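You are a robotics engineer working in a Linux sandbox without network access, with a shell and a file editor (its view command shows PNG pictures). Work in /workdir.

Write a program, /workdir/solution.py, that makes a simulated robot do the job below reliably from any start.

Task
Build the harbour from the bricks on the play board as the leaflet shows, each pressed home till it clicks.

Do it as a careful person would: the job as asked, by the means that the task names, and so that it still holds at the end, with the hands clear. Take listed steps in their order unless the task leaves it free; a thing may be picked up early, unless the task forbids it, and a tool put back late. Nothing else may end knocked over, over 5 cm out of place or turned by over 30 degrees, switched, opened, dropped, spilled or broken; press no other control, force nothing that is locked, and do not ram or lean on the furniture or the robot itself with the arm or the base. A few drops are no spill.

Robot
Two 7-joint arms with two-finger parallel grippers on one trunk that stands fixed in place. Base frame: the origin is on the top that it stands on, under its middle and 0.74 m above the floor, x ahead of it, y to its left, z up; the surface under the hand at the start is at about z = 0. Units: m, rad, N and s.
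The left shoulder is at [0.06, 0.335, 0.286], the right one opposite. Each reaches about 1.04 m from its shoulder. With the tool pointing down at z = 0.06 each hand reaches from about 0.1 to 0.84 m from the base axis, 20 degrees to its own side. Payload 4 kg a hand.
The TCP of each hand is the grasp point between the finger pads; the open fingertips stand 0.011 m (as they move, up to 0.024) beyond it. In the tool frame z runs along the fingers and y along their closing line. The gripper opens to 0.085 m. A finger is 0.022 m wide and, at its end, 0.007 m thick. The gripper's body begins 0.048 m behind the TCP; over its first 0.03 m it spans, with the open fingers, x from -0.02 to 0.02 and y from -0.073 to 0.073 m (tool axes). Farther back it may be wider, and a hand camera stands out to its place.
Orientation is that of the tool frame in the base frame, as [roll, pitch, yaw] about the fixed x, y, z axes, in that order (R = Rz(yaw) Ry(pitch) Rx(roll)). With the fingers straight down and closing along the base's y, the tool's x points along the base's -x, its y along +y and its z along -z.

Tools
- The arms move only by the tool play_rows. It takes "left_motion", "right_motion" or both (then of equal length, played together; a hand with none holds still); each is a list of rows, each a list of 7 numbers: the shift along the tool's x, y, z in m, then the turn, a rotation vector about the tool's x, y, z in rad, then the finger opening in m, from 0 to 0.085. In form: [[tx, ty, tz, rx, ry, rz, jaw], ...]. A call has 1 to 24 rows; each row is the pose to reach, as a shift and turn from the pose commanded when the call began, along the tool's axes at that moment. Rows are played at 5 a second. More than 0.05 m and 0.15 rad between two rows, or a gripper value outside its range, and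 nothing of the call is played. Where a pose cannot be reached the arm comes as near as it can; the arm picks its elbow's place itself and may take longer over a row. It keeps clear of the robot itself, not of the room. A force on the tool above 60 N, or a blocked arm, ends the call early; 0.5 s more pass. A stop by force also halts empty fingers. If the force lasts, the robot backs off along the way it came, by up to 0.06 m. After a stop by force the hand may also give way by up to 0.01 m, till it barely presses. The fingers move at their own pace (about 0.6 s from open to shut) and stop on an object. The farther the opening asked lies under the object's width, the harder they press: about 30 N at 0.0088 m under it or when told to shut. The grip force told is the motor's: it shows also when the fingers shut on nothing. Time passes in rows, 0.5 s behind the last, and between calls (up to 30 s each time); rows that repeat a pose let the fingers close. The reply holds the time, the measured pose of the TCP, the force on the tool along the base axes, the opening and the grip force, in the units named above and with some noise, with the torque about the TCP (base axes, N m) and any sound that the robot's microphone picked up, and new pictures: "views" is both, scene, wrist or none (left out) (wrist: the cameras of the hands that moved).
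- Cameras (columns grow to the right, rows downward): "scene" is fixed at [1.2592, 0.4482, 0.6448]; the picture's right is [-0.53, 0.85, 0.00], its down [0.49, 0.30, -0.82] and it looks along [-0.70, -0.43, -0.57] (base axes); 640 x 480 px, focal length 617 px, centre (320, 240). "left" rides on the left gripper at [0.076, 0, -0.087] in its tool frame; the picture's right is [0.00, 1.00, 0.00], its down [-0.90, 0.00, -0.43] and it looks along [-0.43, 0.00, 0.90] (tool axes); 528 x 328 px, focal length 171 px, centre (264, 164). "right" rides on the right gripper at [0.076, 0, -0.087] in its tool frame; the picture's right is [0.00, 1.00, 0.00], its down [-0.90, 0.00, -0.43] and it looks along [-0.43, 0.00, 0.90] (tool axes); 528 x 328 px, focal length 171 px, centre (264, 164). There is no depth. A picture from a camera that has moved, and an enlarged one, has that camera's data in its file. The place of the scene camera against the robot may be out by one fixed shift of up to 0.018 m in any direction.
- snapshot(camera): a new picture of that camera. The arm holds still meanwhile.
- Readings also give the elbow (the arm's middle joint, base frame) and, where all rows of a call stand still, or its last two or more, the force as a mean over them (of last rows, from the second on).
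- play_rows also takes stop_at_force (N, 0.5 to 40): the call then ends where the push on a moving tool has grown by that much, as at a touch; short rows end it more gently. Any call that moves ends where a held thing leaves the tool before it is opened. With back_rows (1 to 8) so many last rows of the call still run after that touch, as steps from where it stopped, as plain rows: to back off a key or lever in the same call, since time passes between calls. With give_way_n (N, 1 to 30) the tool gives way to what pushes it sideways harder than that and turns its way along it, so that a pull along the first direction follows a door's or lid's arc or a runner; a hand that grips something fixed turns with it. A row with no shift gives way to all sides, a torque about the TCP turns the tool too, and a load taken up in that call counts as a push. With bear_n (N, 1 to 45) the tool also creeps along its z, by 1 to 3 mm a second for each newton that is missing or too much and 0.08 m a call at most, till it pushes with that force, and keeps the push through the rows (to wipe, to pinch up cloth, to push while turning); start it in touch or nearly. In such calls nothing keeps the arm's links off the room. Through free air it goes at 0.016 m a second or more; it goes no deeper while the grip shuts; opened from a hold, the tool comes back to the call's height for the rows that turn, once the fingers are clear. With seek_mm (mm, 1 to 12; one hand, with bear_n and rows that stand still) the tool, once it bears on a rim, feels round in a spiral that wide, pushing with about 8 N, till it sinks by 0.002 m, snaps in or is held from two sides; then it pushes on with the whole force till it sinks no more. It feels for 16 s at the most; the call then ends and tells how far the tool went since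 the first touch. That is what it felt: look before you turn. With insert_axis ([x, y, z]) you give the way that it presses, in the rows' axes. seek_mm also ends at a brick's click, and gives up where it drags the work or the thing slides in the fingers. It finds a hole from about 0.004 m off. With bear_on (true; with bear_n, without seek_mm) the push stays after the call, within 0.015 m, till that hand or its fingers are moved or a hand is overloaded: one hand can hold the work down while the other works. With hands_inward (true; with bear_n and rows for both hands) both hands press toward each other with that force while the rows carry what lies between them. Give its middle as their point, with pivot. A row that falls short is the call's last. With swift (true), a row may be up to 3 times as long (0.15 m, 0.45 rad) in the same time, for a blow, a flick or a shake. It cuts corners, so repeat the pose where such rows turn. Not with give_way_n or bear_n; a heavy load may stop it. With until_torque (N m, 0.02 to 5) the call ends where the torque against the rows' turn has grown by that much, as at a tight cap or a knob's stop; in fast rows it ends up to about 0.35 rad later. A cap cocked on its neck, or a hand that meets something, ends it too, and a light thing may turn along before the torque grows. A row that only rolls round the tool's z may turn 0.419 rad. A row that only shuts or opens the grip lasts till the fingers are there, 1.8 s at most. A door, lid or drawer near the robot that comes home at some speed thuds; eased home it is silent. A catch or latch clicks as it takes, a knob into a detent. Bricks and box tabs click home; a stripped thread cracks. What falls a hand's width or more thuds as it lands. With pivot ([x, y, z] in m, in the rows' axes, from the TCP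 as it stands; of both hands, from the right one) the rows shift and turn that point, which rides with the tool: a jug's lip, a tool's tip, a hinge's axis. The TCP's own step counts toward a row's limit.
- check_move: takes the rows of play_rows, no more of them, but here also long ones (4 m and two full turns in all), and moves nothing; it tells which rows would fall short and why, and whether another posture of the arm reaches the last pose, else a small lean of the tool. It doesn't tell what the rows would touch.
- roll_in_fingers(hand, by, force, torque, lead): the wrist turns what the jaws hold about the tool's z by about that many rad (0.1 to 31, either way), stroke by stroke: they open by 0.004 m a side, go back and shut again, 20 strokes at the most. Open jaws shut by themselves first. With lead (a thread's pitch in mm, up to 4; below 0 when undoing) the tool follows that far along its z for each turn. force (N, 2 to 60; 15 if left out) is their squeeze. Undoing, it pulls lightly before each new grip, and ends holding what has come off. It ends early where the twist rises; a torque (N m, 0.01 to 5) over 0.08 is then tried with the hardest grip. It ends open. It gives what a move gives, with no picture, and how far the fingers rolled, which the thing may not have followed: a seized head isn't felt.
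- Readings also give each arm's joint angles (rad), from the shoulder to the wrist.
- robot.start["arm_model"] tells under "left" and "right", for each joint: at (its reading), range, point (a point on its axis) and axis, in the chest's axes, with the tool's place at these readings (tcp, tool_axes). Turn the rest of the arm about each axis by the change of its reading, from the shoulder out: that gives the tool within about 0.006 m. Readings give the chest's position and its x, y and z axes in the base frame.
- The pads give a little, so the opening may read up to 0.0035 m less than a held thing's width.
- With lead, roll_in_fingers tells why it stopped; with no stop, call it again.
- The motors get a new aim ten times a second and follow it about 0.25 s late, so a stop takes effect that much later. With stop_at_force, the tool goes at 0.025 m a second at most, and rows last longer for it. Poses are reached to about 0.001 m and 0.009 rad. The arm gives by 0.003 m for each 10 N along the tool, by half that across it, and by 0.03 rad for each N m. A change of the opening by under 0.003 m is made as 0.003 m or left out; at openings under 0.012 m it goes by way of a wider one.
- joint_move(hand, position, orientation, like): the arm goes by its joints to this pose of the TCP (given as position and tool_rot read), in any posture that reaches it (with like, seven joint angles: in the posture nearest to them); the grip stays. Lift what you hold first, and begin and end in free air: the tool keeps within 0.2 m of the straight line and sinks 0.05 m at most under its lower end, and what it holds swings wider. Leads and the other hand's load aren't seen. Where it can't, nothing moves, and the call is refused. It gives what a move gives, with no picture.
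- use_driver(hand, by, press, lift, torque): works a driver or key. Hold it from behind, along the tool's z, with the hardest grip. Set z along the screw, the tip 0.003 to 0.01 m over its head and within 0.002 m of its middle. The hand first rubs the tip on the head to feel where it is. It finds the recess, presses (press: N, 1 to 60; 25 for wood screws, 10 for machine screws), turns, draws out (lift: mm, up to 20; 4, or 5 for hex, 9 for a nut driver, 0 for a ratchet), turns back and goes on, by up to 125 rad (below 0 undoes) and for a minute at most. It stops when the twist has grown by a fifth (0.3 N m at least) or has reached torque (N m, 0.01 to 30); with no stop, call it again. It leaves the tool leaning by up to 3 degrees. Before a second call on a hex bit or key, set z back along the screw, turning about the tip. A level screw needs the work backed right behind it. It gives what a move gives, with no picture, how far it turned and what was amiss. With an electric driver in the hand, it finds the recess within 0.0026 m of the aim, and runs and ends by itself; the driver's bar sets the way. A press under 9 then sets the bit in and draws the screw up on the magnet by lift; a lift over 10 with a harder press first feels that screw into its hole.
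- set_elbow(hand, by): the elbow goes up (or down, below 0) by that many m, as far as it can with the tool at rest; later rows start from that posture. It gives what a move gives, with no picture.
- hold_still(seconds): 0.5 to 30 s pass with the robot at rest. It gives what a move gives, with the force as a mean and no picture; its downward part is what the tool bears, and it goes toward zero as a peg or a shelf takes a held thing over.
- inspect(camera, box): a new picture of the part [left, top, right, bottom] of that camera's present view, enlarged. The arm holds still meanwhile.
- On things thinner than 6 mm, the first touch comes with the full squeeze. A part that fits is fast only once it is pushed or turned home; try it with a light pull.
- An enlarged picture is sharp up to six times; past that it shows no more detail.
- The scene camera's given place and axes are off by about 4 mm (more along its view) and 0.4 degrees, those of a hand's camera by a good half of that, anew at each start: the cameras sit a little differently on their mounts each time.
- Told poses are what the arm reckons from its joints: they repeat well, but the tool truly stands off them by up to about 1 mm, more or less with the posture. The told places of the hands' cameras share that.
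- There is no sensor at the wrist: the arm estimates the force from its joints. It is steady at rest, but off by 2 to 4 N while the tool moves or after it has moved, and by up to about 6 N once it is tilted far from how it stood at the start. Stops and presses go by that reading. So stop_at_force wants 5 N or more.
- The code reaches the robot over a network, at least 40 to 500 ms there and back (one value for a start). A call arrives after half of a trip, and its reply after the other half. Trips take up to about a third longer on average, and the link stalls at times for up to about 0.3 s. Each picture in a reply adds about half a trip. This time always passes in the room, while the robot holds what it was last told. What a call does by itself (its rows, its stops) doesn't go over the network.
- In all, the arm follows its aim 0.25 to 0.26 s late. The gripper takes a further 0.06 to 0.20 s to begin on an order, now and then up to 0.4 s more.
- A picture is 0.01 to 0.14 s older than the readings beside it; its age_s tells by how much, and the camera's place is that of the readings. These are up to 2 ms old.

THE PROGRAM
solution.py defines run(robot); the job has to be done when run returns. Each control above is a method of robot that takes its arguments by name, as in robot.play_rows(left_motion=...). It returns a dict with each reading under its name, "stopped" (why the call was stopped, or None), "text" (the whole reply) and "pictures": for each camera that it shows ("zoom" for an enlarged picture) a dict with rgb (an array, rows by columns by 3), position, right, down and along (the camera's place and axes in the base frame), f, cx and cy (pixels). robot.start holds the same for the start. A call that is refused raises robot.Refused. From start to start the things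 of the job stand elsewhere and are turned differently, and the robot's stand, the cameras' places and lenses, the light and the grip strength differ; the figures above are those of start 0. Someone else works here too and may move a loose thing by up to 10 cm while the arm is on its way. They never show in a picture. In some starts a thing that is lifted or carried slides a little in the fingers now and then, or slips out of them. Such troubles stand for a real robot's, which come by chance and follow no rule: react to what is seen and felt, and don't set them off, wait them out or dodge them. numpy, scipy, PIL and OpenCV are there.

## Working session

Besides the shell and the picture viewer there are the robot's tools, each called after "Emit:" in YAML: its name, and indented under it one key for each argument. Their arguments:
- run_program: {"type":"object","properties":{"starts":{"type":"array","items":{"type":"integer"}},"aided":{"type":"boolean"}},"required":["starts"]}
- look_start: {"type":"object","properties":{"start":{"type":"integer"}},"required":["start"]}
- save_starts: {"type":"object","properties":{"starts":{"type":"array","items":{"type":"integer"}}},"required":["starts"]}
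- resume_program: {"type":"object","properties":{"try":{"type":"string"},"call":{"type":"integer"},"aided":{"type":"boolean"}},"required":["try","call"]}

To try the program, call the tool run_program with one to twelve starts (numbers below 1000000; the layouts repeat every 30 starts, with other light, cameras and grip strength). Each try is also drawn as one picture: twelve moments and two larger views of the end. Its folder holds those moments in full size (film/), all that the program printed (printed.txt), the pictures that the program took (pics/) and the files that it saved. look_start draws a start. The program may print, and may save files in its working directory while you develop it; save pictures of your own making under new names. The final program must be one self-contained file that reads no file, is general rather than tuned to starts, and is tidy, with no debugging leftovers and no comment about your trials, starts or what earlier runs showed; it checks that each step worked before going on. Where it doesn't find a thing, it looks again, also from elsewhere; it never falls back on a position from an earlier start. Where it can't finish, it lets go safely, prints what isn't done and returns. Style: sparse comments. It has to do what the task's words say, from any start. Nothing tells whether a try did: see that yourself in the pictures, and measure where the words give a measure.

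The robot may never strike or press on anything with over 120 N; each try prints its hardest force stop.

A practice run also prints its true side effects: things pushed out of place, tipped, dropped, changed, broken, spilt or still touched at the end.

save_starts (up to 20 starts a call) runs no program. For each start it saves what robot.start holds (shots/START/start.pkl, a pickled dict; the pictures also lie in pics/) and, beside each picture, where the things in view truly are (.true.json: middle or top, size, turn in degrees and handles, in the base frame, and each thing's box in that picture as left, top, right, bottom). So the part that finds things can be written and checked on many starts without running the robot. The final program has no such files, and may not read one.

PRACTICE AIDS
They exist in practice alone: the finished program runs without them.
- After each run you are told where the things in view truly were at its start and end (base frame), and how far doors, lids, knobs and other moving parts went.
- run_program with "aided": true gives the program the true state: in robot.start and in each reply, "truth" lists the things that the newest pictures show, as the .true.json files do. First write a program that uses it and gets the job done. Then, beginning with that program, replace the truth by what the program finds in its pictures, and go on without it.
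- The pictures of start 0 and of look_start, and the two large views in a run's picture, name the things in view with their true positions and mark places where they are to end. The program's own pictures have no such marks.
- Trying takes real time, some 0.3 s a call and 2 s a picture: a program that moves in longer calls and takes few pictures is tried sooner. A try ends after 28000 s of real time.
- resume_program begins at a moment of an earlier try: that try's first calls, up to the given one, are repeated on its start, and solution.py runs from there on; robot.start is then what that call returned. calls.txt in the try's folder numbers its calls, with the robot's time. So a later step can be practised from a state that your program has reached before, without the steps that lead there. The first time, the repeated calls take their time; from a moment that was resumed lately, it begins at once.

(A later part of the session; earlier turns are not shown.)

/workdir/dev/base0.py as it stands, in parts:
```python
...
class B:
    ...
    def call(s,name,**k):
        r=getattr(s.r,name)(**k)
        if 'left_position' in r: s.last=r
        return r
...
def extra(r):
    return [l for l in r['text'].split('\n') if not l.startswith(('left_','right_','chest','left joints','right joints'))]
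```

```bash
cd /workdir; cat > dev/mos.py <<'E'
import sys,cv2,numpy as np
out=sys.argv[1]; nc=int(sys.argv[2]); fs=sys.argv[3:]
I=[cv2.imread(f) for f in fs]
H=max(i.shape[0] for i in I); W=max(i.shape[1] for i in I)
nr=-(-len(I)//nc); o=np.zeros((nr*H,nc*W,3),np.uint8)
for k,(i,f) in enumerate(zip(I,fs)):
    cv2.putText(i,f.split('/')[-1][:-4],(3,14),0,0.45,(0,255,255),1)
    o[k//nc*H:k//nc*H+i.shape[0],k%nc*W:k%nc*W+i.shape[1]]=i
cv2.imwrite(out,o)
E
cd runs/004_start0/pics; python3 /workdir/dev/mos.py /workdir/v/l.png 3 001_right.png 002_zoom.png 003_zoom.png 008_right.png 009_right.png 010_zoom.png 011_right.png 012_zoom.png 016_right.png 017_zoom.png 020_zoom.png 023_zoom.png
```

```text
(no output)
```

View /workdir/v/l.png

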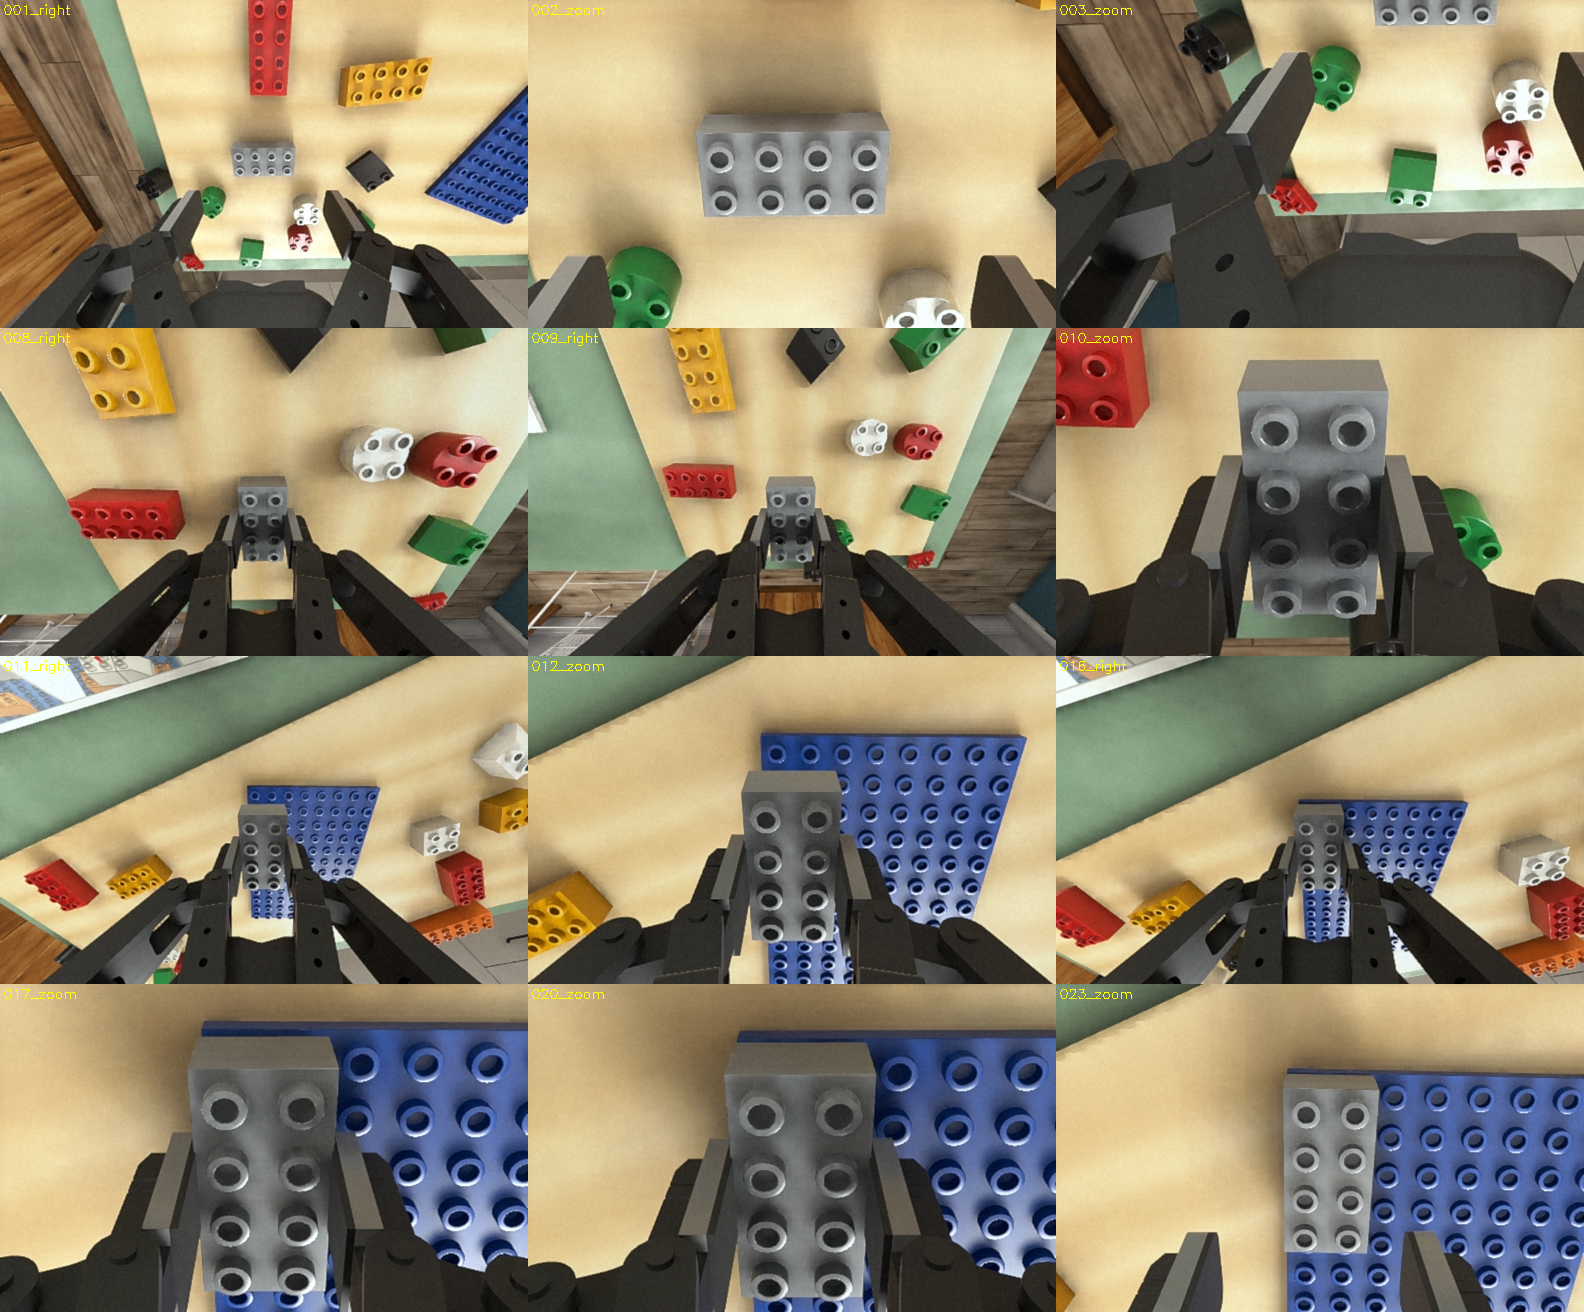

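```bash
cd /workdir; cat dev/base0.py - > solution.py <<'E'
def tr(r):
    return [(t['name'],t['centre'],t['yaw'],t['tilt'],t['foot_top_z']) for t in r['truth'][:3]]
def run(robot):
    b=B(robot); h='right'
    t=time.time()
    for n in (12,20,28,36,44):
        r=b.call('play_rows',right_motion=[[0,0,0,0,0,0,0]]*4,bear_n=n);print(n,r['right_position'],r['right_tool_rot'],r['right_contact_force'],extra(r),tr(r),time.time()-t)
        print([l for l in r['text'].split('\n') if 'mean' in l])
    r=b.call('hold_still',seconds=0.5); print(r['right_position'],r['right_contact_force'],extra(r),tr(r),time.time()-t)
    r=b.call('play_rows',right_motion=[[0,0,0,0,0,0,0.042]]*2);print(r['right_position'],r['right_contact_force'],extra(r),tr(r),time.time()-t)
    r=b.call('play_rows',right_motion=[[0,0,-0.02,0,0,0,0.042],[0,0,-0.05,0,0,0,0.042]]);print(r['right_position'],r['right_contact_force'],extra(r),tr(r),time.time()-t)
    r=robot.snapshot(camera='right'); print(time.time()-t)
    r=robot.inspect(camera='right',box=[176,100,352,210]); print(time.time()-t)
    r=robot.snapshot(camera='scene'); print(time.time()-t)
    r=b.call('hold_still',seconds=5); print(time.time()-t)
    r=robot.check_move(right_motion=[[0.3,0,0,0,0,0,0.04],[-0.4,0,0,0,0,0,0.04]]); print(r['text'],time.time()-t)
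    r=robot.check_move(right_motion=[[0,0,0,0,0,-3,0.04]]); print(r,time.time()-t)
E
```

```text
(no output)
```

Emit:
resume_program:
  try: "004_start0"
  call: 14
  aided: true

```text
start 0: the program ran to its end; ended at 39 s after 14 calls; force stops 0; side effects: none; picture: runs/005_start0/film.png
truly, at the start (base frame, m): blue base plate middle [0.537, 0.02, 0.014], turned -23.0 degrees; grey two-by-four brick middle [0.485, 0.316, 0.021], turned -70.0 degrees; grey two-by-four brick middle [0.543, -0.272, 0.021], turned 89.0 degrees; grey two-by-four brick middle [0.578, 0.395, 0.019], turned -64.0 degrees; red two-by-four brick middle [0.627, 0.19, 0.021], turned -171.0 degrees; yellow two-by-four brick middle [0.474, -0.167, 0.021], turned 94.0 degrees; white round brick middle [0.704, 0.374, 0.021], turned -91.0 degrees; red two-by-four brick middle [0.448, -0.264, 0.021], turned 177.0 degrees; red round brick middle [0.66, -0.228, 0.021], turned 166.0 degrees; green two-by-two sloped brick middle [0.645, -0.15, 0.021], turned 135.0 degrees; green two-by-two sloped brick middle [0.689, -0.295, 0.021], turned 167.0 degrees; black two-by-two sloped brick middle [0.562, -0.157, 0.021], turned -137.0 degrees; black two-by-two sloped brick middle [0.607, 0.286, 0.021], turned 23.0 degrees; white round brick middle [0.612, -0.223, 0.021], turned 92.0 degrees; yellow two-by-two brick middle [0.545, 0.228, 0.021], turned -86.0 degrees; red two-by-two building plate middle [0.72, -0.393, 0.01], turned -72.0 degrees
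truly, at the end (base frame, m): blue base plate middle [0.539, 0.021, 0.014], turned -23.0 degrees; grey two-by-four brick middle [0.485, 0.316, 0.021], turned -70.0 degrees; grey two-by-four brick middle [0.461, 0.002, 0.027], turned 157.0 degrees; grey two-by-four brick middle [0.579, 0.395, 0.019], turned -64.0 degrees; red two-by-four brick middle [0.627, 0.19, 0.021], turned -171.0 degrees; yellow two-by-four brick middle [0.474, -0.167, 0.021], turned 94.0 degrees; white round brick middle [0.704, 0.374, 0.021], turned -91.0 degrees; red two-by-four brick middle [0.448, -0.264, 0.021], turned 177.0 degrees; red round brick middle [0.66, -0.228, 0.021], turned 166.0 degrees; green two-by-two sloped brick middle [0.645, -0.15, 0.021], turned 135.0 degrees; green two-by-two sloped brick middle [0.689, -0.295, 0.021], turned 167.0 degrees; black two-by-two sloped brick middle [0.562, -0.157, 0.021], turned -137.0 degrees; black two-by-two sloped brick middle [0.607, 0.286, 0.021], turned 23.0 degrees; white round brick middle [0.612, -0.223, 0.021], turned 92.0 degrees; yellow two-by-two brick middle [0.546, 0.228, 0.021], turned -86.0 degrees; red two-by-two building plate middle [0.72, -0.393, 0.01], turned -72.0 degrees
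', 'centre': [0.539, 0.021, 0.014], 'size': [0.192, 0.128, 0.011], 'yaw': -23.0, 'tilt': 0, 'foot_top_z': [0.009, 0.02]}, {'name': 'grey two-by-four brick', 'centre': [0.485, 0.316, 0.021], 'size': [0.064, 0.032, 0.023], 'yaw': -70.0, 'tilt': 0, 'foot_top_z': [0.009, 0.032]}, {'name': 'grey two-by-four brick', 'centre': [0.461, 0.002, 0.027], 'size': [0.064, 0.032, 0.023], 'yaw': 157.0, 'tilt': 0, 'foot_top_z': [0.015, 0.039]}, {'name': 'grey two-by-four brick', 'centre': [0.579, 0.395, 0.019], 'size': [0.064, 0.032, 0.023], 'yaw': -64.0, 'tilt': 12, 'foot_top_z': [0.0, 0.038]}, {'name': 'red two-by-four brick', 'centre': [0.627, 0.19, 0.021], 'size': [0.064, 0.032, 0.023], 'yaw': -171.0, 'tilt': 0, 'foot_top_z': [0.009, 0.032]}, {'name': 'yellow two-by-four brick', 'centre': [0.474, -0.167, 0.021], 'size': [0.064, 0.032, 0.023], 'yaw': 94.0, 'tilt': 0, 'foot_top_z': [0.009, 0.032]}, {'name': 'white round brick', 'centre': [0.704, 0.374, 0.021], 'size': [0.032, 0.032, 0.023], 'yaw': -91.0, 'tilt': 0, 'foot_top_z': [0.009, 0.032]}, {'name': 'red two-by-four brick', 'centre': [0.448, -0.264, 0.021], 'size': [0.064, 0.032, 0.023], 'yaw': 177.0, 'tilt': 0, 'foot_top_z': [0.009, 0.032]}, {'name': 'red round brick', 'centre': [0.66, -0.228, 0.021], 'size': [0.032, 0.032, 0.023], 'yaw': 166.0, 'tilt': 0, 'foot_top_z': [0.009, 0.032]}, {'name': 'green two-by-two sloped brick', 'centre': [0.645, -0.15, 0.021], 'size': [0.032, 0.032, 0.023], 'yaw': 135.0, 'tilt': 0, 'foot_top_z': [0.009, 0.032]}, {'name': 'green two-by-two sloped brick', 'centre': [0.689, -0.295, 0.021], 'size': [0.032, 0.032, 0.023], 'yaw': 167.0, 'tilt': 0, 'foot_top_z': [0.009, 0.032]}, {'name': 'black two-by-two sloped brick', 'centre': [0.562, -0.157, 0.021], 'size': [0.032, 0.032, 0.023], 'yaw': -137.0, 'tilt':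 0, 'foot_top_z': [0.009, 0.032]}, {'name': 'black two-by-two sloped brick', 'centre': [0.607, 0.286, 0.021], 'size': [0.032, 0.032, 0.023], 'yaw': 23.0, 'tilt': 0, 'foot_top_z': [0.009, 0.032]}, {'name': 'white round brick', 'centre': [0.612, -0.223, 0.021], 'size': [0.032, 0.032, 0.023], 'yaw': 92.0, 'tilt': 0, 'foot_top_z': [0.009, 0.032]}, {'name': 'yellow two-by-two brick', 'centre': [0.546, 0.228, 0.021], 'size': [0.032, 0.032, 0.023], 'yaw': -86.0, 'tilt': 0, 'foot_top_z': [0.009, 0.032]}, {'name': 'red two-by-two building plate', 'centre': [0.72, -0.393, 0.01], 'size': [0.032, 0.032, 0.011], 'yaw': -72.0, 'tilt': 19, 'foot_top_z': [0.0, 0.02]}], 'pictures': {}} 84.56594944000244
```

```bash
cd /workdir/runs/005_start0; cut -c1-620 printed.txt; cat calls.txt | tr '\n' ';'
```

```text
12 [0.4601, 0.0014, 0.0489] [3.14, 0.0, 2.742] [-1.7, -3.0, 12.6] ['clock: 20.6'] [('blue base plate', [0.538, 0.021, 0.014], -23.0, 0, [0.009, 0.02]), ('grey two-by-four brick', [0.485, 0.316, 0.021], -70.0, 0, [0.009, 0.032]), ('grey two-by-four brick', [0.461, 0.001, 0.03], 157.0, 0, [0.018, 0.042])] 13.018733739852905
['left_mean force: [-0.2, -0.27, 0.32]', 'right_mean force: [-1.12, -2.3, 9.94]']
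20 [0.4601, 0.0014, 0.0486] [3.138, 0.002, 2.74] [-2.1, -3.7, 19.6] ['clock: 22.1'] [('blue base plate', [0.538, 0.021, 0.014], -23.0, 0, [0.009, 0.02]), ('grey two-by-four brick', [0.485, 0.316, 0.021], -70.0, 0, [0.009, 0.032]), ('grey two-by-four brick', [0.461, 0.001, 0.03], 157.0, 0, [0.018, 0.042])] 23.56547236442566
['left_mean force: [-0.17, -0.24, 0.34]', 'right_mean force: [-2.05, -3.52, 18.32]']
28 [0.4604, 0.0014, 0.0456] [3.14, 0.003, 2.74] [-4.4, -5.3, 26.4] ['clock: 23.7', 'heard: click'] [('blue base plate', [0.539, 0.021, 0.014], -23.0, 0, [0.009, 0.02]), ('grey two-by-four brick', [0.485, 0.316, 0.021], -70.0, 0, [0.009, 0.032]), ('grey two-by-four brick', [0.461, 0.001, 0.027], 157.0, 0, [0.015, 0.039])] 32.955475091934204
['left_mean force: [-0.13, -0.2, 0.35]', 'right_mean force: [-3.54, -4.86, 24.42]']
36 [0.4605, 0.0015, 0.0454] [3.14, 0.005, 2.742] [-6.5, -7.7, 36.1] ['clock: 25.4'] [('blue base plate', [0.539, 0.021, 0.014], -23.0, 0, [0.009, 0.02]), ('grey two-by-four brick', [0.485, 0.316, 0.021], -70.0, 0, [0.009, 0.032]), ('grey two-by-four brick', [0.461, 0.002, 0.027], 157.0, 0, [0.015, 0.039])] 43.79483389854431
['left_mean force: [-0.1, -0.19, 0.34]', 'right_mean force: [-6.19, -7.48, 34.84]']
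44 [0.4611, 0.0017, 0.0426] [3.134, 0.005, 2.742] [-7.5, -9.4, 44.3] ['clock: 27.0'] [('blue base plate', [0.539, 0.021, 0.014], -23.0, 0, [0.009, 0.02]), ('grey two-by-four brick', [0.485, 0.316, 0.021], -70.0, 0, [0.009, 0.032]), ('grey two-by-four brick', [0.461, 0.002, 0.027], 157.0, 0, [0.015, 0.039])] 56.219228982925415
['left_mean force: [-0.13, -0.18, 0.27]', 'right_mean force: [-7.0, -8.62, 40.96]']
[0.4611, 0.0017, 0.0425] [-7.6, -9.5, 44.4] ['clock: 28.3'] [('blue base plate', [0.539, 0.021, 0.014], -23.0, 0, [0.009, 0.02]), ('grey two-by-four brick', [0.485, 0.316, 0.021], -70.0, 0, [0.009, 0.032]), ('grey two-by-four brick', [0.461, 0.002, 0.027], 157.0, 0, [0.015, 0.039])] 67.14427781105042
[0.4611, 0.0017, 0.0422] [0.6, -0.5, 1.3] ['clock: 30.1'] [('blue base plate', [0.539, 0.021, 0.014], -23.0, 0, [0.009, 0.02]), ('grey two-by-four brick', [0.485, 0.316, 0.021], -70.0, 0, [0.009, 0.032]), ('grey two-by-four brick', [0.461, 0.002, 0.027], 157.0, 0, [0.015, 0.039])] 75.05663800239563
[0.4599, 0.0008, 0.0703] [0.0, -0.7, 1.2] ['clock: 31.5'] [('blue base plate', [0.539, 0.021, 0.014], -23.0, 0, [0.009, 0.02]), ('grey two-by-four brick', [0.485, 0.316, 0.021], -70.0, 0, [0.009, 0.032]), ('grey two-by-four brick', [0.461, 0.002, 0.027], 157.0, 0, [0.015, 0.039])] 76.44740962982178
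77.14771676063538
77.90548944473267
78.87841796875
83.22945427894592
right hand would fall short: row 2 (row 2: joint 4 at its end (1 is at the shoulder); short by 0.071 m and 0.0 rad; no clear posture reaches the last pose from here; it does with the tool turned by [0.192, -0.489, 0.0] rad about the base axes) 84.08540368080139
{'stopped': None, 'text': 'right hand would fall short: row 1 (row 1: joint 7 at its end (1 is at the shoulder); short by 0.0 m and 1.047 rad; another posture of the arm reaches the last pose)', 'right hand would fall short': 'row 1 (row 1: joint 7 at its end (1 is at the shoulder); short by 0.0 m and 1.047 rad; another posture of the arm reaches the last pose)', 'truth': [{'name': 'blue base plate', 'centre': [0.539, 0.021, 0.014], 'size': [0.192, 0.128, 0.011], 'yaw': -23.0, 'tilt': 0, 'foot_top_z': [0.009, 0.02]}, {'name': 'grey two-by-four brick', 'centre': [0.485, 0.316, 0.021], 'size': [0.064, 0.032, 0.023]
1 1.7 s play_rows;2 2.3 s inspect;3 2.7 s inspect;4 6.0 s play_rows;5 7.3 s play_rows;6 8.3 s play_rows;7 9.9 s play_rows;8 11.2 s play_rows;9 11.8 s inspect;10 14.6 s play_rows;11 15.0 s inspect;12 16.2 s play_rows;13 17.2 s play_rows;14 18.8 s play_rows;15 20.6 s play_rows;16 22.1 s play_rows;17 23.7 s play_rows;18 25.4 s play_rows;19 27.0 s play_rows;20 28.3 s hold_still;21 30.1 s play_rows;22 31.5 s play_rows;23 31.8 s snapshot;24 32.3 s inspect;25 32.7 s snapshot;26 38.6 s hold_still;27 38.9 s check_move;28 39.3 s check_move;
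```

```bash
cd /workdir; cat > dev/reach.py <<'E'
import json,numpy as np
S={'L':np.array([0.06,0.33]),'R':np.array([0.06,-0.33])}
T=[(2,1),(6,1),(10,1),(11,1),(1,1),(4,6),(11,6),(3,6),(5,6)]
for s in range(30):
    D={}
    for c in ['scene','left','right']:
        for t in json.load(open(f'/workdir/shots/{s}/pics/000_{c}.true.json'))['things']:
            D[(t['name'],tuple(t['centre']))]=t
    bp=[t for k,t in D.items() if 'base' in k[0]][0]
    br=[t for k,t in D.items() if 'base' not in k[0]]
    dist=np.array([[np.linalg.norm(np.array(t['centre'][:2])-S[h]) for h in 'LR'] for t in br])
    o=f"{s:2d} brickmax {dist.min(1).max():.3f} min {dist.min():.2f} onlyL {(dist[:,1]>0.7).sum()} onlyR {(dist[:,0]>0.7).sum()} |"
    for f in (0,180):
        a=np.radians(bp['yaw']+f); R=np.array([[np.cos(a),-np.sin(a)],[np.sin(a),np.cos(a)]])
        P=np.array([np.array(bp['centre'][:2])+R@[(c-6)*.016,(4-r)*.016] for c,r in T])
        d=np.array([[np.linalg.norm(p-S[h]) for h in 'LR'] for p in P])
        o+=f" L {d[:,0].max():.2f} R {d[:,1].max():.2f} best {d.min(1).max():.2f} |"
    X=np.array([t['centre'][:2] for t in br])
    dd=np.linalg.norm(X[:,None]-X[None],axis=2)+np.eye(len(X))
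    print(o,f'mindist {dd.min():.3f}',bp['centre'][:2])
E
python3 dev/reach.py
```

```text
 0 brickmax 0.663 min 0.39 onlyL 6 onlyR 7 | L 0.65 R 0.68 best 0.64 | L 0.66 R 0.64 best 0.61 | mindist 0.048 [0.537, 0.02]
 1 brickmax 0.668 min 0.36 onlyL 5 onlyR 8 | L 0.72 R 0.61 best 0.61 | L 0.71 R 0.64 best 0.64 | mindist 0.066 [0.544, -0.069]
 2 brickmax 0.663 min 0.37 onlyL 6 onlyR 8 | L 0.65 R 0.66 best 0.63 | L 0.64 R 0.70 best 0.64 | mindist 0.054 [0.536, 0.048]
 3 brickmax 0.649 min 0.40 onlyL 4 onlyR 8 | L 0.77 R 0.73 best 0.73 | L 0.78 R 0.70 best 0.70 | mindist 0.065 [0.633, -0.042]
 4 brickmax 0.618 min 0.32 onlyL 6 onlyR 7 | L 0.60 R 0.57 best 0.54 | L 0.64 R 0.59 best 0.56 | mindist 0.068 [0.476, -0.023]
 5 brickmax 0.681 min 0.16 onlyL 12 onlyR 0 | L 0.50 R 0.89 best 0.50 | L 0.47 R 0.87 best 0.47 | mindist 0.050 [0.468, 0.385]
 6 brickmax 0.718 min 0.32 onlyL 13 onlyR 1 | L 0.47 R 0.94 best 0.47 | L 0.48 R 0.91 best 0.48 | mindist 0.064 [0.431, 0.431]
 7 brickmax 0.608 min 0.35 onlyL 4 onlyR 8 | L 0.68 R 0.64 best 0.64 | L 0.67 R 0.67 best 0.64 | mindist 0.055 [0.542, -0.019]
 8 brickmax 0.679 min 0.38 onlyL 6 onlyR 8 | L 0.77 R 0.74 best 0.73 | L 0.79 R 0.72 best 0.72 | mindist 0.053 [0.647, -0.04]
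 9 brickmax 0.645 min 0.38 onlyL 6 onlyR 9 | L 0.66 R 0.66 best 0.61 | L 0.63 R 0.65 best 0.59 | mindist 0.048 [0.53, -0.001]
10 brickmax 0.692 min 0.39 onlyL 5 onlyR 7 | L 0.66 R 0.67 best 0.62 | L 0.69 R 0.69 best 0.64 | mindist 0.050 [0.564, 0.001]
11 brickmax 0.672 min 0.37 onlyL 5 onlyR 8 | L 0.74 R 0.70 best 0.70 | L 0.72 R 0.70 best 0.70 | mindist 0.067 [0.604, -0.044]
12 brickmax 0.679 min 0.42 onlyL 5 onlyR 9 | L 0.72 R 0.67 best 0.66 | L 0.73 R 0.65 best 0.65 | mindist 0.061 [0.571, -0.064]
13 brickmax 0.665 min 0.40 onlyL 6 onlyR 7 | L 0.65 R 0.67 best 0.61 | L 0.62 R 0.66 best 0.60 | mindist 0.062 [0.532, 0.01]
14 brickmax 0.655 min 0.37 onlyL 5 onlyR 7 | L 0.68 R 0.64 best 0.62 | L 0.67 R 0.67 best 0.64 | mindist 0.061 [0.541, -0.003]
15 brickmax 0.631 min 0.37 onlyL 5 onlyR 8 | L 0.71 R 0.69 best 0.69 | L 0.70 R 0.70 best 0.70 | mindist 0.051 [0.589, -0.01]
16 brickmax 0.625 min 0.15 onlyL 11 onlyR 0 | L 0.46 R 0.83 best 0.46 | L 0.48 R 0.83 best 0.48 | mindist 0.048 [0.453, 0.305]
17 brickmax 0.676 min 0.40 onlyL 6 onlyR 8 | L 0.73 R 0.71 best 0.71 | L 0.76 R 0.74 best 0.74 | mindist 0.061 [0.643, 0.003]
18 brickmax 0.658 min 0.41 onlyL 5 onlyR 8 | L 0.79 R 0.65 best 0.65 | L 0.78 R 0.68 best 0.68 | mindist 0.057 [0.605, -0.102]
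19 brickmax 0.662 min 0.37 onlyL 4 onlyR 9 | L 0.66 R 0.62 best 0.59 | L 0.69 R 0.64 best 0.61 | mindist 0.067 [0.54, -0.032]
20 brickmax 0.700 min 0.21 onlyL 12 onlyR 1 | L 0.43 R 0.84 best 0.43 | L 0.42 R 0.88 best 0.42 | mindist 0.067 [0.396, 0.383]
21 brickmax 0.649 min 0.37 onlyL 6 onlyR 8 | L 0.72 R 0.70 best 0.70 | L 0.70 R 0.70 best 0.70 | mindist 0.060 [0.597, -0.029]
22 brickmax 0.675 min 0.39 onlyL 5 onlyR 7 | L 0.75 R 0.75 best 0.72 | L 0.76 R 0.71 best 0.70 | mindist 0.055 [0.63, -0.012]
23 brickmax 0.652 min 0.42 onlyL 6 onlyR 9 | L 0.75 R 0.74 best 0.74 | L 0.74 R 0.75 best 0.74 | mindist 0.052 [0.639, 0.0]
24 brickmax 0.678 min 0.34 onlyL 5 onlyR 8 | L 0.71 R 0.76 best 0.70 | L 0.69 R 0.75 best 0.68 | mindist 0.056 [0.631, 0.015]
25 brickmax 0.667 min 0.37 onlyL 5 onlyR 7 | L 0.71 R 0.75 best 0.69 | L 0.69 R 0.74 best 0.68 | mindist 0.071 [0.622, 0.003]
26 brickmax 0.673 min 0.38 onlyL 6 onlyR 8 | L 0.72 R 0.72 best 0.72 | L 0.72 R 0.69 best 0.69 | mindist 0.061 [0.607, 0.002]
27 brickmax 0.693 min 0.39 onlyL 6 onlyR 7 | L 0.75 R 0.76 best 0.73 | L 0.76 R 0.72 best 0.70 | mindist 0.055 [0.638, 0.001]
28 brickmax 0.624 min 0.35 onlyL 5 onlyR 6 | L 0.70 R 0.68 best 0.64 | L 0.67 R 0.66 best 0.62 | mindist 0.061 [0.568, -0.019]
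29 brickmax 0.592 min 0.34 onlyL 4 onlyR 9 | L 0.67 R 0.53 best 0.53 | L 0.66 R 0.56 best 0.56 | mindist 0.052 [0.461, -0.086]
```

```bash
cd /workdir; cat > dev/board0.py <<'E'
import pickle,cv2,numpy as np,json
def project(pic,P):
    d=np.asarray(P)-pic['position']; z=d@pic['along']
    return np.stack([pic['cx']+pic['f']*(d@pic['right'])/z,pic['cy']+pic['f']*(d@pic['down'])/z],-1),z
def ortho(pic,x0,y0,nx,ny,res,z):
    X,Y=np.meshgrid(x0+res*np.arange(nx),y0+res*np.arange(ny))
    uv,d=project(pic,np.stack([X,Y,np.full_like(X,z)],-1))
    uv[d<0.02]=-99
    return cv2.remap(pic['rgb'],(uv[...,0]-.5).astype(np.float32),(uv[...,1]-.5).astype(np.float32),cv2.INTER_LINEAR)
def find(pic):
    res=0.003;x0,y0=-0.3,-1.0
    o=ortho(pic,x0,y0,480,700,res,0.009)
    f=cv2.GaussianBlur(o,(0,0),1).astype(float)+4
    L=np.log(f); rg=L[...,0]-L[...,1]; bg=L[...,2]-L[...,1]
    blue=((bg>0.3)&(bg-rg>0.45)).astype(np.uint8)
    blue=cv2.morphologyEx(blue,cv2.MORPH_CLOSE,np.ones((3,3)))
    n,lab,st,cen=cv2.connectedComponentsWithStats(blue)
    k=1+np.argmax(st[1:,4]); plate=(lab==k).astype(np.uint8)
    ring=(cv2.dilate(plate,np.ones((21,21)))>0)&(cv2.dilate(plate,np.ones((7,7)))==0)&(rg>0)
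    ref=np.median(f[ring],0); r0=np.log(ref)
    m=((np.abs(rg-(r0[0]-r0[1]))<0.09)&(np.abs(bg-(r0[2]-r0[1]))<0.17)&(L[...,1]>r0[1]-0.35)).astype(np.uint8)
    m=cv2.morphologyEx(m|plate,cv2.MORPH_OPEN,np.ones((3,3)))
    m=cv2.morphologyEx(m|cv2.dilate(plate,np.ones((3,3))),cv2.MORPH_OPEN,cv2.getStructuringElement(cv2.MORPH_ELLIPSE,(9,9)))
    n,lab=cv2.connectedComponents(m); b=lab==np.bincount(lab[plate>0]).argmax()
    rect=cv2.minAreaRect(np.argwhere(b)[:,::-1].astype(np.float32))
    return o,rect,ref,st[k,4]*res*res,np.array([x0,y0])+res*cen[k],np.array([x0,y0])+res*np.array(rect[0])
I=[]
for s in range(30):
    d=pickle.load(open(f'/workdir/shots/{s}/start.pkl','rb'))
    o,rect,ref,a,pc,c=find(d['pictures']['scene'])
    print(s,ref.round(),round(a,4),pc.round(3),c.round(3),(np.array(rect[1])*.003).round(3),round(rect[2],1))
    o=o.copy(); cv2.polylines(o,[cv2.boxPoints(rect).astype(int)],True,(255,0,255),1)
    for y in (.33,-.33): cv2.circle(o,(120,int((y+1)/.003)),15,(255,0,0),2)
    cv2.putText(o,str(s),(80,190),0,1,(255,255,0),2)
    I.append(o[150:660,60:400,::-1])
cv2.imwrite('/workdir/v/l.jpg',np.vstack([np.hstack([I[i] for i in r]) for r in ([0,1,3,5,6],[8,16,20,23,27])]))
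E
python3 dev/board0.py
```

```text
0 [233. 196. 144.] 0.0231 [0.544 0.024] [0.568 0.006] [0.758 0.328] 89.3
1 [246. 209. 146.] 0.0234 [ 0.546 -0.049] [ 0.559 -0.02 ] [0.329 0.755] 0.9
2 [221. 212. 164.] 0.0233 [0.54  0.038] [ 0.561 -0.014] [0.753 0.324] 90.0
3 [209. 189. 146.] 0.0228 [ 0.637 -0.033] [ 0.572 -0.035] [0.747 0.339] 90.0
4 [212. 180. 132.] 0.0222 [ 0.494 -0.036] [ 0.528 -0.017] [0.318 0.747] 0.0
5 [234. 209. 159.] 0.023 [0.472 0.385] [0.401 0.324] [0.331 0.757] 45.0
6 [221. 199. 157.] 0.0223 [0.442 0.43 ] [0.406 0.391] [0.322 0.751] 44.5
7 [251. 222. 165.] 0.0231 [ 0.534 -0.025] [ 0.496 -0.06 ] [0.324 0.751] 0.5
8 [221. 196. 149.] 0.0234 [ 0.647 -0.038] [ 0.573 -0.046] [0.359 0.762] 0.3
9 [219. 190. 143.] 0.0232 [ 0.536 -0.011] [ 0.565 -0.014] [0.324 0.757] 0.4
10 [249. 222. 172.] 0.023 [0.578 0.01 ] [0.574 0.012] [0.754 0.323] 89.7
11 [210. 184. 131.] 0.023 [ 0.596 -0.054] [ 0.55  -0.012] [0.33  0.765] 0.7
12 [237. 206. 156.] 0.022 [ 0.575 -0.073] [ 0.559 -0.013] [0.756 0.321] 90.0
13 [238. 201. 146.] 0.0223 [0.526 0.01 ] [0.558 0.002] [0.762 0.324] 90.0
14 [226. 194. 142.] 0.0227 [ 0.543 -0.008] [ 0.56  -0.007] [0.322 0.751] 0.4
15 [209. 186. 141.] 0.0233 [0.594 0.002] [0.556 0.016] [0.321 0.757] 0.6
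16 [225. 191. 141.] 0.0234 [0.446 0.301] [0.391 0.318] [0.332 0.767] 45.7
17 [241. 215. 164.] 0.0227 [0.648 0.009] [0.579 0.01 ] [0.348 0.747] 0.0
18 [212. 187. 144.] 0.0233 [ 0.612 -0.117] [ 0.567 -0.07 ] [0.75  0.324] 90.0
19 [226. 207. 164.] 0.0242 [ 0.538 -0.011] [ 0.558 -0.032] [0.771 0.33 ] 90.0
20 [221. 192. 136.] 0.0234 [0.394 0.372] [0.395 0.379] [0.33 0.77] 45.2
21 [225. 195. 145.] 0.0233 [ 0.588 -0.027] [0.55  0.001] [0.33  0.766] 0.4
22 [210. 190. 154.] 0.0241 [ 0.643 -0.01 ] [0.579 0.004] [0.33  0.759] 0.0
23 [217. 191. 150.] 0.0233 [0.642 0.003] [0.577 0.007] [0.754 0.353] 89.6
24 [248. 226. 173.] 0.0223 [0.637 0.032] [0.567 0.024] [0.746 0.323] 89.6
25 [219. 188. 137.] 0.0218 [ 0.613 -0.014] [ 0.55 -0.02] [0.323 0.747] 0.5
26 [225. 202. 148.] 0.0229 [ 0.612 -0.011] [ 0.564 -0.017] [0.324 0.747] 0.0
27 [222. 207. 173.] 0.024 [0.654 0.008] [0.588 0.01 ] [0.342 0.753] 0.0
28 [234. 212. 165.] 0.0223 [ 0.573 -0.026] [ 0.511 -0.061] [0.756 0.321] 90.0
29 [229. 198. 143.] 0.0225 [ 0.468 -0.092] [ 0.511 -0.055] [0.758 0.327] 89.0
```

View /workdir/v/l.jpg

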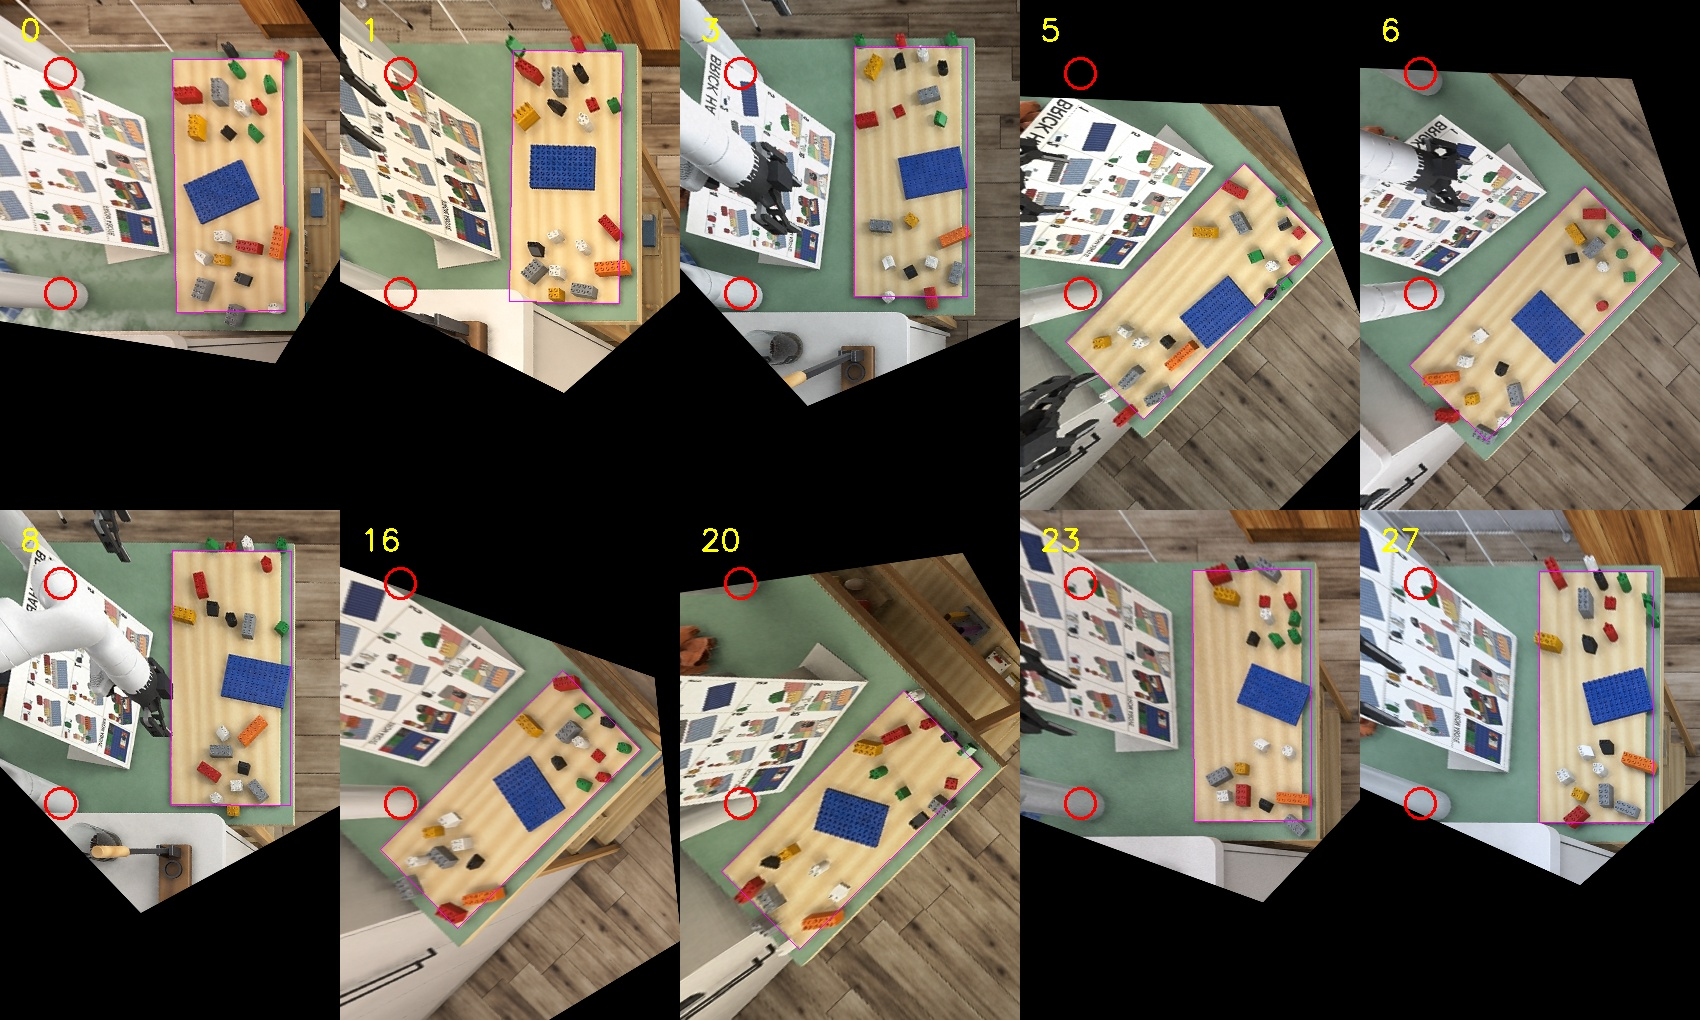

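```bash
cd /workdir; cat > dev/base1.py <<'E'
import numpy as np, cv2, pickle, time
from scipy.spatial.transform import Rotation as Rot
np.set_printoptions(precision=4,suppress=True,linewidth=160)
def Rz(a): return Rot.from_euler('z',a).as_matrix()
def down(yaw): return Rz(yaw)@np.diag([1.,-1,-1])
def wrap(a): return (a+np.pi)%(2*np.pi)-np.pi
SH={'left':np.array([0.06,0.33,0.286]),'right':np.array([0.06,-0.33,0.286])}
def yawof(R): return np.arctan2(R[1,0]+R[0,1],R[0,0]-R[1,1])
def project(pic,P):
    d=np.asarray(P)-pic['position']; z=d@pic['along']
    return np.stack([pic['cx']+pic['f']*(d@pic['right'])/z,pic['cy']+pic['f']*(d@pic['down'])/z],-1),z
class B:
    def __init__(s,robot):
        s.r=robot; s.last=robot.start; s.jaw={h:min(0.085,robot.start[h+'_opening']) for h in SH}; s.log=[]
        s.cmd={h:s.pose(h) for h in SH}; s.quiet=False
    def pose(s,h):
        return np.array(s.last[h+'_position']),Rot.from_euler('xyz',s.last[h+'_tool_rot']).as_matrix()
    def call(s,name,**k):
        r=getattr(s.r,name)(**k)
        if 'left_position' in r: s.last=r
        return r
    def az(s,h,p,R):
        w=p-0.31*R[:,2]-SH[h]; return np.arctan2(w[1],w[0])
    def path(s,h,p,R,step):
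        p0,R0=s.cmd[h]; j7=s.last[h+'_joint angles'][6]*(1 if h=='right' else -1)
        daz=wrap(s.az(h,p,R)-s.az(h,p0,R0)); dy=wrap(yawof(R)-yawof(R0))
        dy+=wrap(j7+dy-daz)-(j7+dy-daz)
        w=Rot.from_matrix(R0.T@Rz(-dy)@R).as_rotvec()
        n=max(1,int(np.ceil(max(np.linalg.norm(p-p0)/step,(abs(dy)+np.linalg.norm(w))/0.145))))
        return [(p0+(p-p0)*t,Rz(dy*t)@R0@Rot.from_rotvec(w*t).as_matrix()) for t in np.arange(1,n+1)/n]
    def play(s,paths,**k):
        n=max(len(v) for v in paths.values())
        paths={h:v+[v[-1]]*(n-len(v)) for h,v in paths.items()}
        m=int(np.ceil(n/np.ceil(n/21)))
        for i in range(0,n,m):
            a={}
            for h,v in paths.items():
                p0,R0=s.cmd[h]
                a[h+'_motion']=[[*map(float,R0.T@(p-p0)),*map(float,Rot.from_matrix(R0.T@R).as_rotvec()),s.jaw[h]] for p,R in v[i:i+m]]
            kk=dict(k)
            if i+m<n: kk.pop('views',None)
            r=s.call('play_rows',**a,**kk)
            for h,v in paths.items(): s.cmd[h]=s.pose(h) if r['stopped'] else v[i:i+m][-1]
            if r['stopped']: print('STOP',r['stopped']); break
        for h in paths:
            p1,R1=s.pose(h); p,R=paths[h][-1]
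            if not s.quiet: print('go',h,r['clock'],'err',((p1-p)*1000).round(1),'rot',(1000*Rot.from_matrix(R1@R.T).as_rotvec()).round(0),'F',r[h+'_contact_force'],'open',r[h+'_opening'],r[h+'_finger_force'],'j',r[h+'_joint angles'],extra(r))
        return r
    def go(s,h,p,R=None,jaw=None,step=0.045,hold=0,**k):
        if R is None:R=s.cmd[h][1]
        if jaw is not None: s.jaw[h]=jaw
        P=s.path(h,np.array(p,float),R,step)
        return s.play({h:P+[P[-1]]*hold},**k)
    def zoom(s,cam,pic,P,mag):
        (u,v),_=project(pic,P)
        H,W=pic['rgb'].shape[:2]; w=W/mag; hh=H/mag
        l=int(np.clip(u-w/2,0,W-w)); t=int(np.clip(v-hh/2,0,H-hh))
        return s.r.inspect(camera=cam,box=[l,t,l+int(w),t+int(round(hh))])
def extra(r):
    return [l for l in r['text'].split('\n') if not l.startswith(('left_','right_','chest','left joints','right joints','clock'))]
def tr(r,n=1):
    return [(t['name'][:9],t['centre'],t['yaw'],t['tilt'],t['foot_top_z']) for t in r['truth'][:n]]
E
cat dev/base1.py - > solution.py <<'E'
def run(robot):
    b=B(robot); h='right'; t=time.time()
    R=down(np.radians(11)); c=np.array([0.635,-0.042,0.08])
    b.go(h,c,R)
    for k in range(2): b.go(h,c)
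    for d in ([1,0,0],[1,0,0],[-.5,0,0],[-.5,0,0],[0,1,0],[0,-.5,0],[0,0,-1],[0,0,-10]):
        c=c+np.array(d)/1000; print(d); b.go(h,c)
    print(time.time()-t)
    c[2]=0.036; b.go(h,c)
    c[2]=0.028; r=b.go(h,c,step=0.002); print(tr(r),time.time()-t)
    c+=[-0.11,0,0]; r=b.go(h,c,down(np.radians(31)),step=0.01); print(tr(r),time.time()-t)
    c[2]=0.1; r=b.go(h,c,views='both'); print(tr(r),time.time()-t)
    pic=r['pictures'][h]; p,R=b.pose(h)
    b.zoom(h,pic,p+R@[0.011,0.045,0],6)
    b.zoom(h,pic,p+R@[0.011,0.0,0],2.5)
    r=b.go(h,c,jaw=0.032,hold=3)
    b.zoom(h,pic,p+R@[0.011,0.0,0.01],5)
    r=b.go(h,c,jaw=0.0,hold=3)
    b.zoom(h,pic,p+R@[0.011,0.0,0.01],5)
    for i,bx in enumerate([[400,100,600,280]]): robot.inspect(camera='scene',box=bx)
    print('-'*2000)
E
```

```text
(no output)
```

Emit:
run_program:
  starts: [8]
  aided: true

```text
start 8: the program ran to its end; ended at 28 s after 22 calls; force stops 0; side effects: none; picture: runs/006_start8/film.png
truly, at the start (base frame, m): blue base plate middle [0.647, -0.04, 0.014], turned 11.0 degrees; grey two-by-four brick middle [0.545, 0.175, 0.021], turned 1.0 degrees; grey two-by-four brick middle [0.627, -0.201, 0.021], turned -81.0 degrees; grey two-by-four brick middle [0.656, 0.293, 0.021], turned -129.0 degrees; red two-by-four brick middle [0.509, 0.237, 0.021], turned -146.0 degrees; yellow two-by-four brick middle [0.432, -0.233, 0.021], turned -165.0 degrees; white round brick middle [0.531, 0.317, 0.021], turned -119.0 degrees; red two-by-four brick middle [0.483, -0.323, 0.021], turned 78.0 degrees; red round brick middle [0.68, -0.386, 0.021], turned -146.0 degrees; green two-by-two sloped brick middle [0.515, -0.448, 0.017], turned 2.0 degrees; green two-by-two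 sloped brick middle [0.726, -0.199, 0.019], turned -144.0 degrees; black two-by-two sloped brick middle [0.518, -0.253, 0.021], turned 97.0 degrees; black two-by-two sloped brick middle [0.612, 0.225, 0.021], turned 105.0 degrees; white round brick middle [0.621, -0.453, 0.012], turned -54.0 degrees; yellow two-by-two brick middle [0.58, 0.351, 0.016], turned 95.0 degrees; red two-by-two building plate middle [0.568, -0.449, 0.01], turned 0.0 degrees
truly, at the end (base frame, m): blue base plate middle [0.544, -0.035, 0.014], turned 22.0 degrees; grey two-by-four brick middle [0.545, 0.175, 0.021], turned 1.0 degrees; grey two-by-four brick middle [0.627, -0.201, 0.021], turned -81.0 degrees; grey two-by-four brick middle [0.656, 0.293, 0.021], turned -129.0 degrees; red two-by-four brick middle [0.509, 0.237, 0.021], turned -146.0 degrees; yellow two-by-four brick middle [0.432, -0.233, 0.021], turned -165.0 degrees; white round brick middle [0.531, 0.317, 0.021], turned -119.0 degrees; red two-by-four brick middle [0.483, -0.323, 0.021], turned 78.0 degrees; red round brick middle [0.68, -0.386, 0.021], turned -146.0 degrees; green two-by-two sloped brick middle [0.515, -0.448, 0.017], turned 2.0 degrees; green two-by-two sloped brick middle [0.726, -0.199, 0.019], turned -144.0 degrees; black two-by-two sloped brick middle [0.518, -0.253, 0.021], turned 97.0 degrees; black two-by-two sloped brick middle [0.612, 0.225, 0.021], turned 105.0 degrees; white round brick middle [0.621, -0.453, 0.012], turned -54.0 degrees; yellow two-by-two brick middle [0.58, 0.351, 0.016], turned 95.0 degrees; red two-by-two building plate middle [0.568, -0.449, 0.01], turned 0.0 degrees
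rr [-0.7  0.   0.4] rot [ 2. -2. -0.] F [2.3, -0.8, -0.9] open 0.0853 0.0 j [0.461, 0.768, -0.161, 1.422, 0.136, 0.958, -0.115] []
[('blue base', [0.544, -0.035, 0.014], 22.0, 0, [0.009, 0.02])] 41.81479072570801
go right 24.9 err [-0.6  0.3  0.1] rot [ 2. -2. -0.] F [1.9, -0.9, -0.5] open 0.0317 0.1 j [0.463, 0.77, -0.161, 1.421, 0.136, 0.96, -0.115] []
go right 27.3 err [-0.6  0.3  0.1] rot [ 2. -2. -0.] F [2.0, -0.9, -0.5] open 0.0 33.7 j [0.463, 0.77, -0.161, 1.421, 0.136, 0.96, -0.115] []
-----------------------------------------------------------------------------------------------------------------------------------------------------------------------------------------------------------------------------------------------------------------------------------------------------------------------------------------------------------------------------------------------------------------------------------------------------------------------------------------------------------------------------------------------------------------------------------------------------------------------------------------------------------------------------------------------------------------------------------------------------------------------------------------------------------------------------------------------------------------------------------------------------------------------------------------------------------------------------------------------------------------------------------------------------------------------------------------------------------------------------------------------------------------------------------------------------------------------------------------------------------------------------------------------------------------------------------------------------------------------------------------------------------------------------------------------------------------------------------------------------------------------------------------------------------------------------------------------------------------------------------------------------------------------------------------------------------------------------------------------------------------------------------------------------------------------------------------------------------------------------------------------------------------------------------------------------------------------------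---------------------------------------------------------------------------------------------------
```

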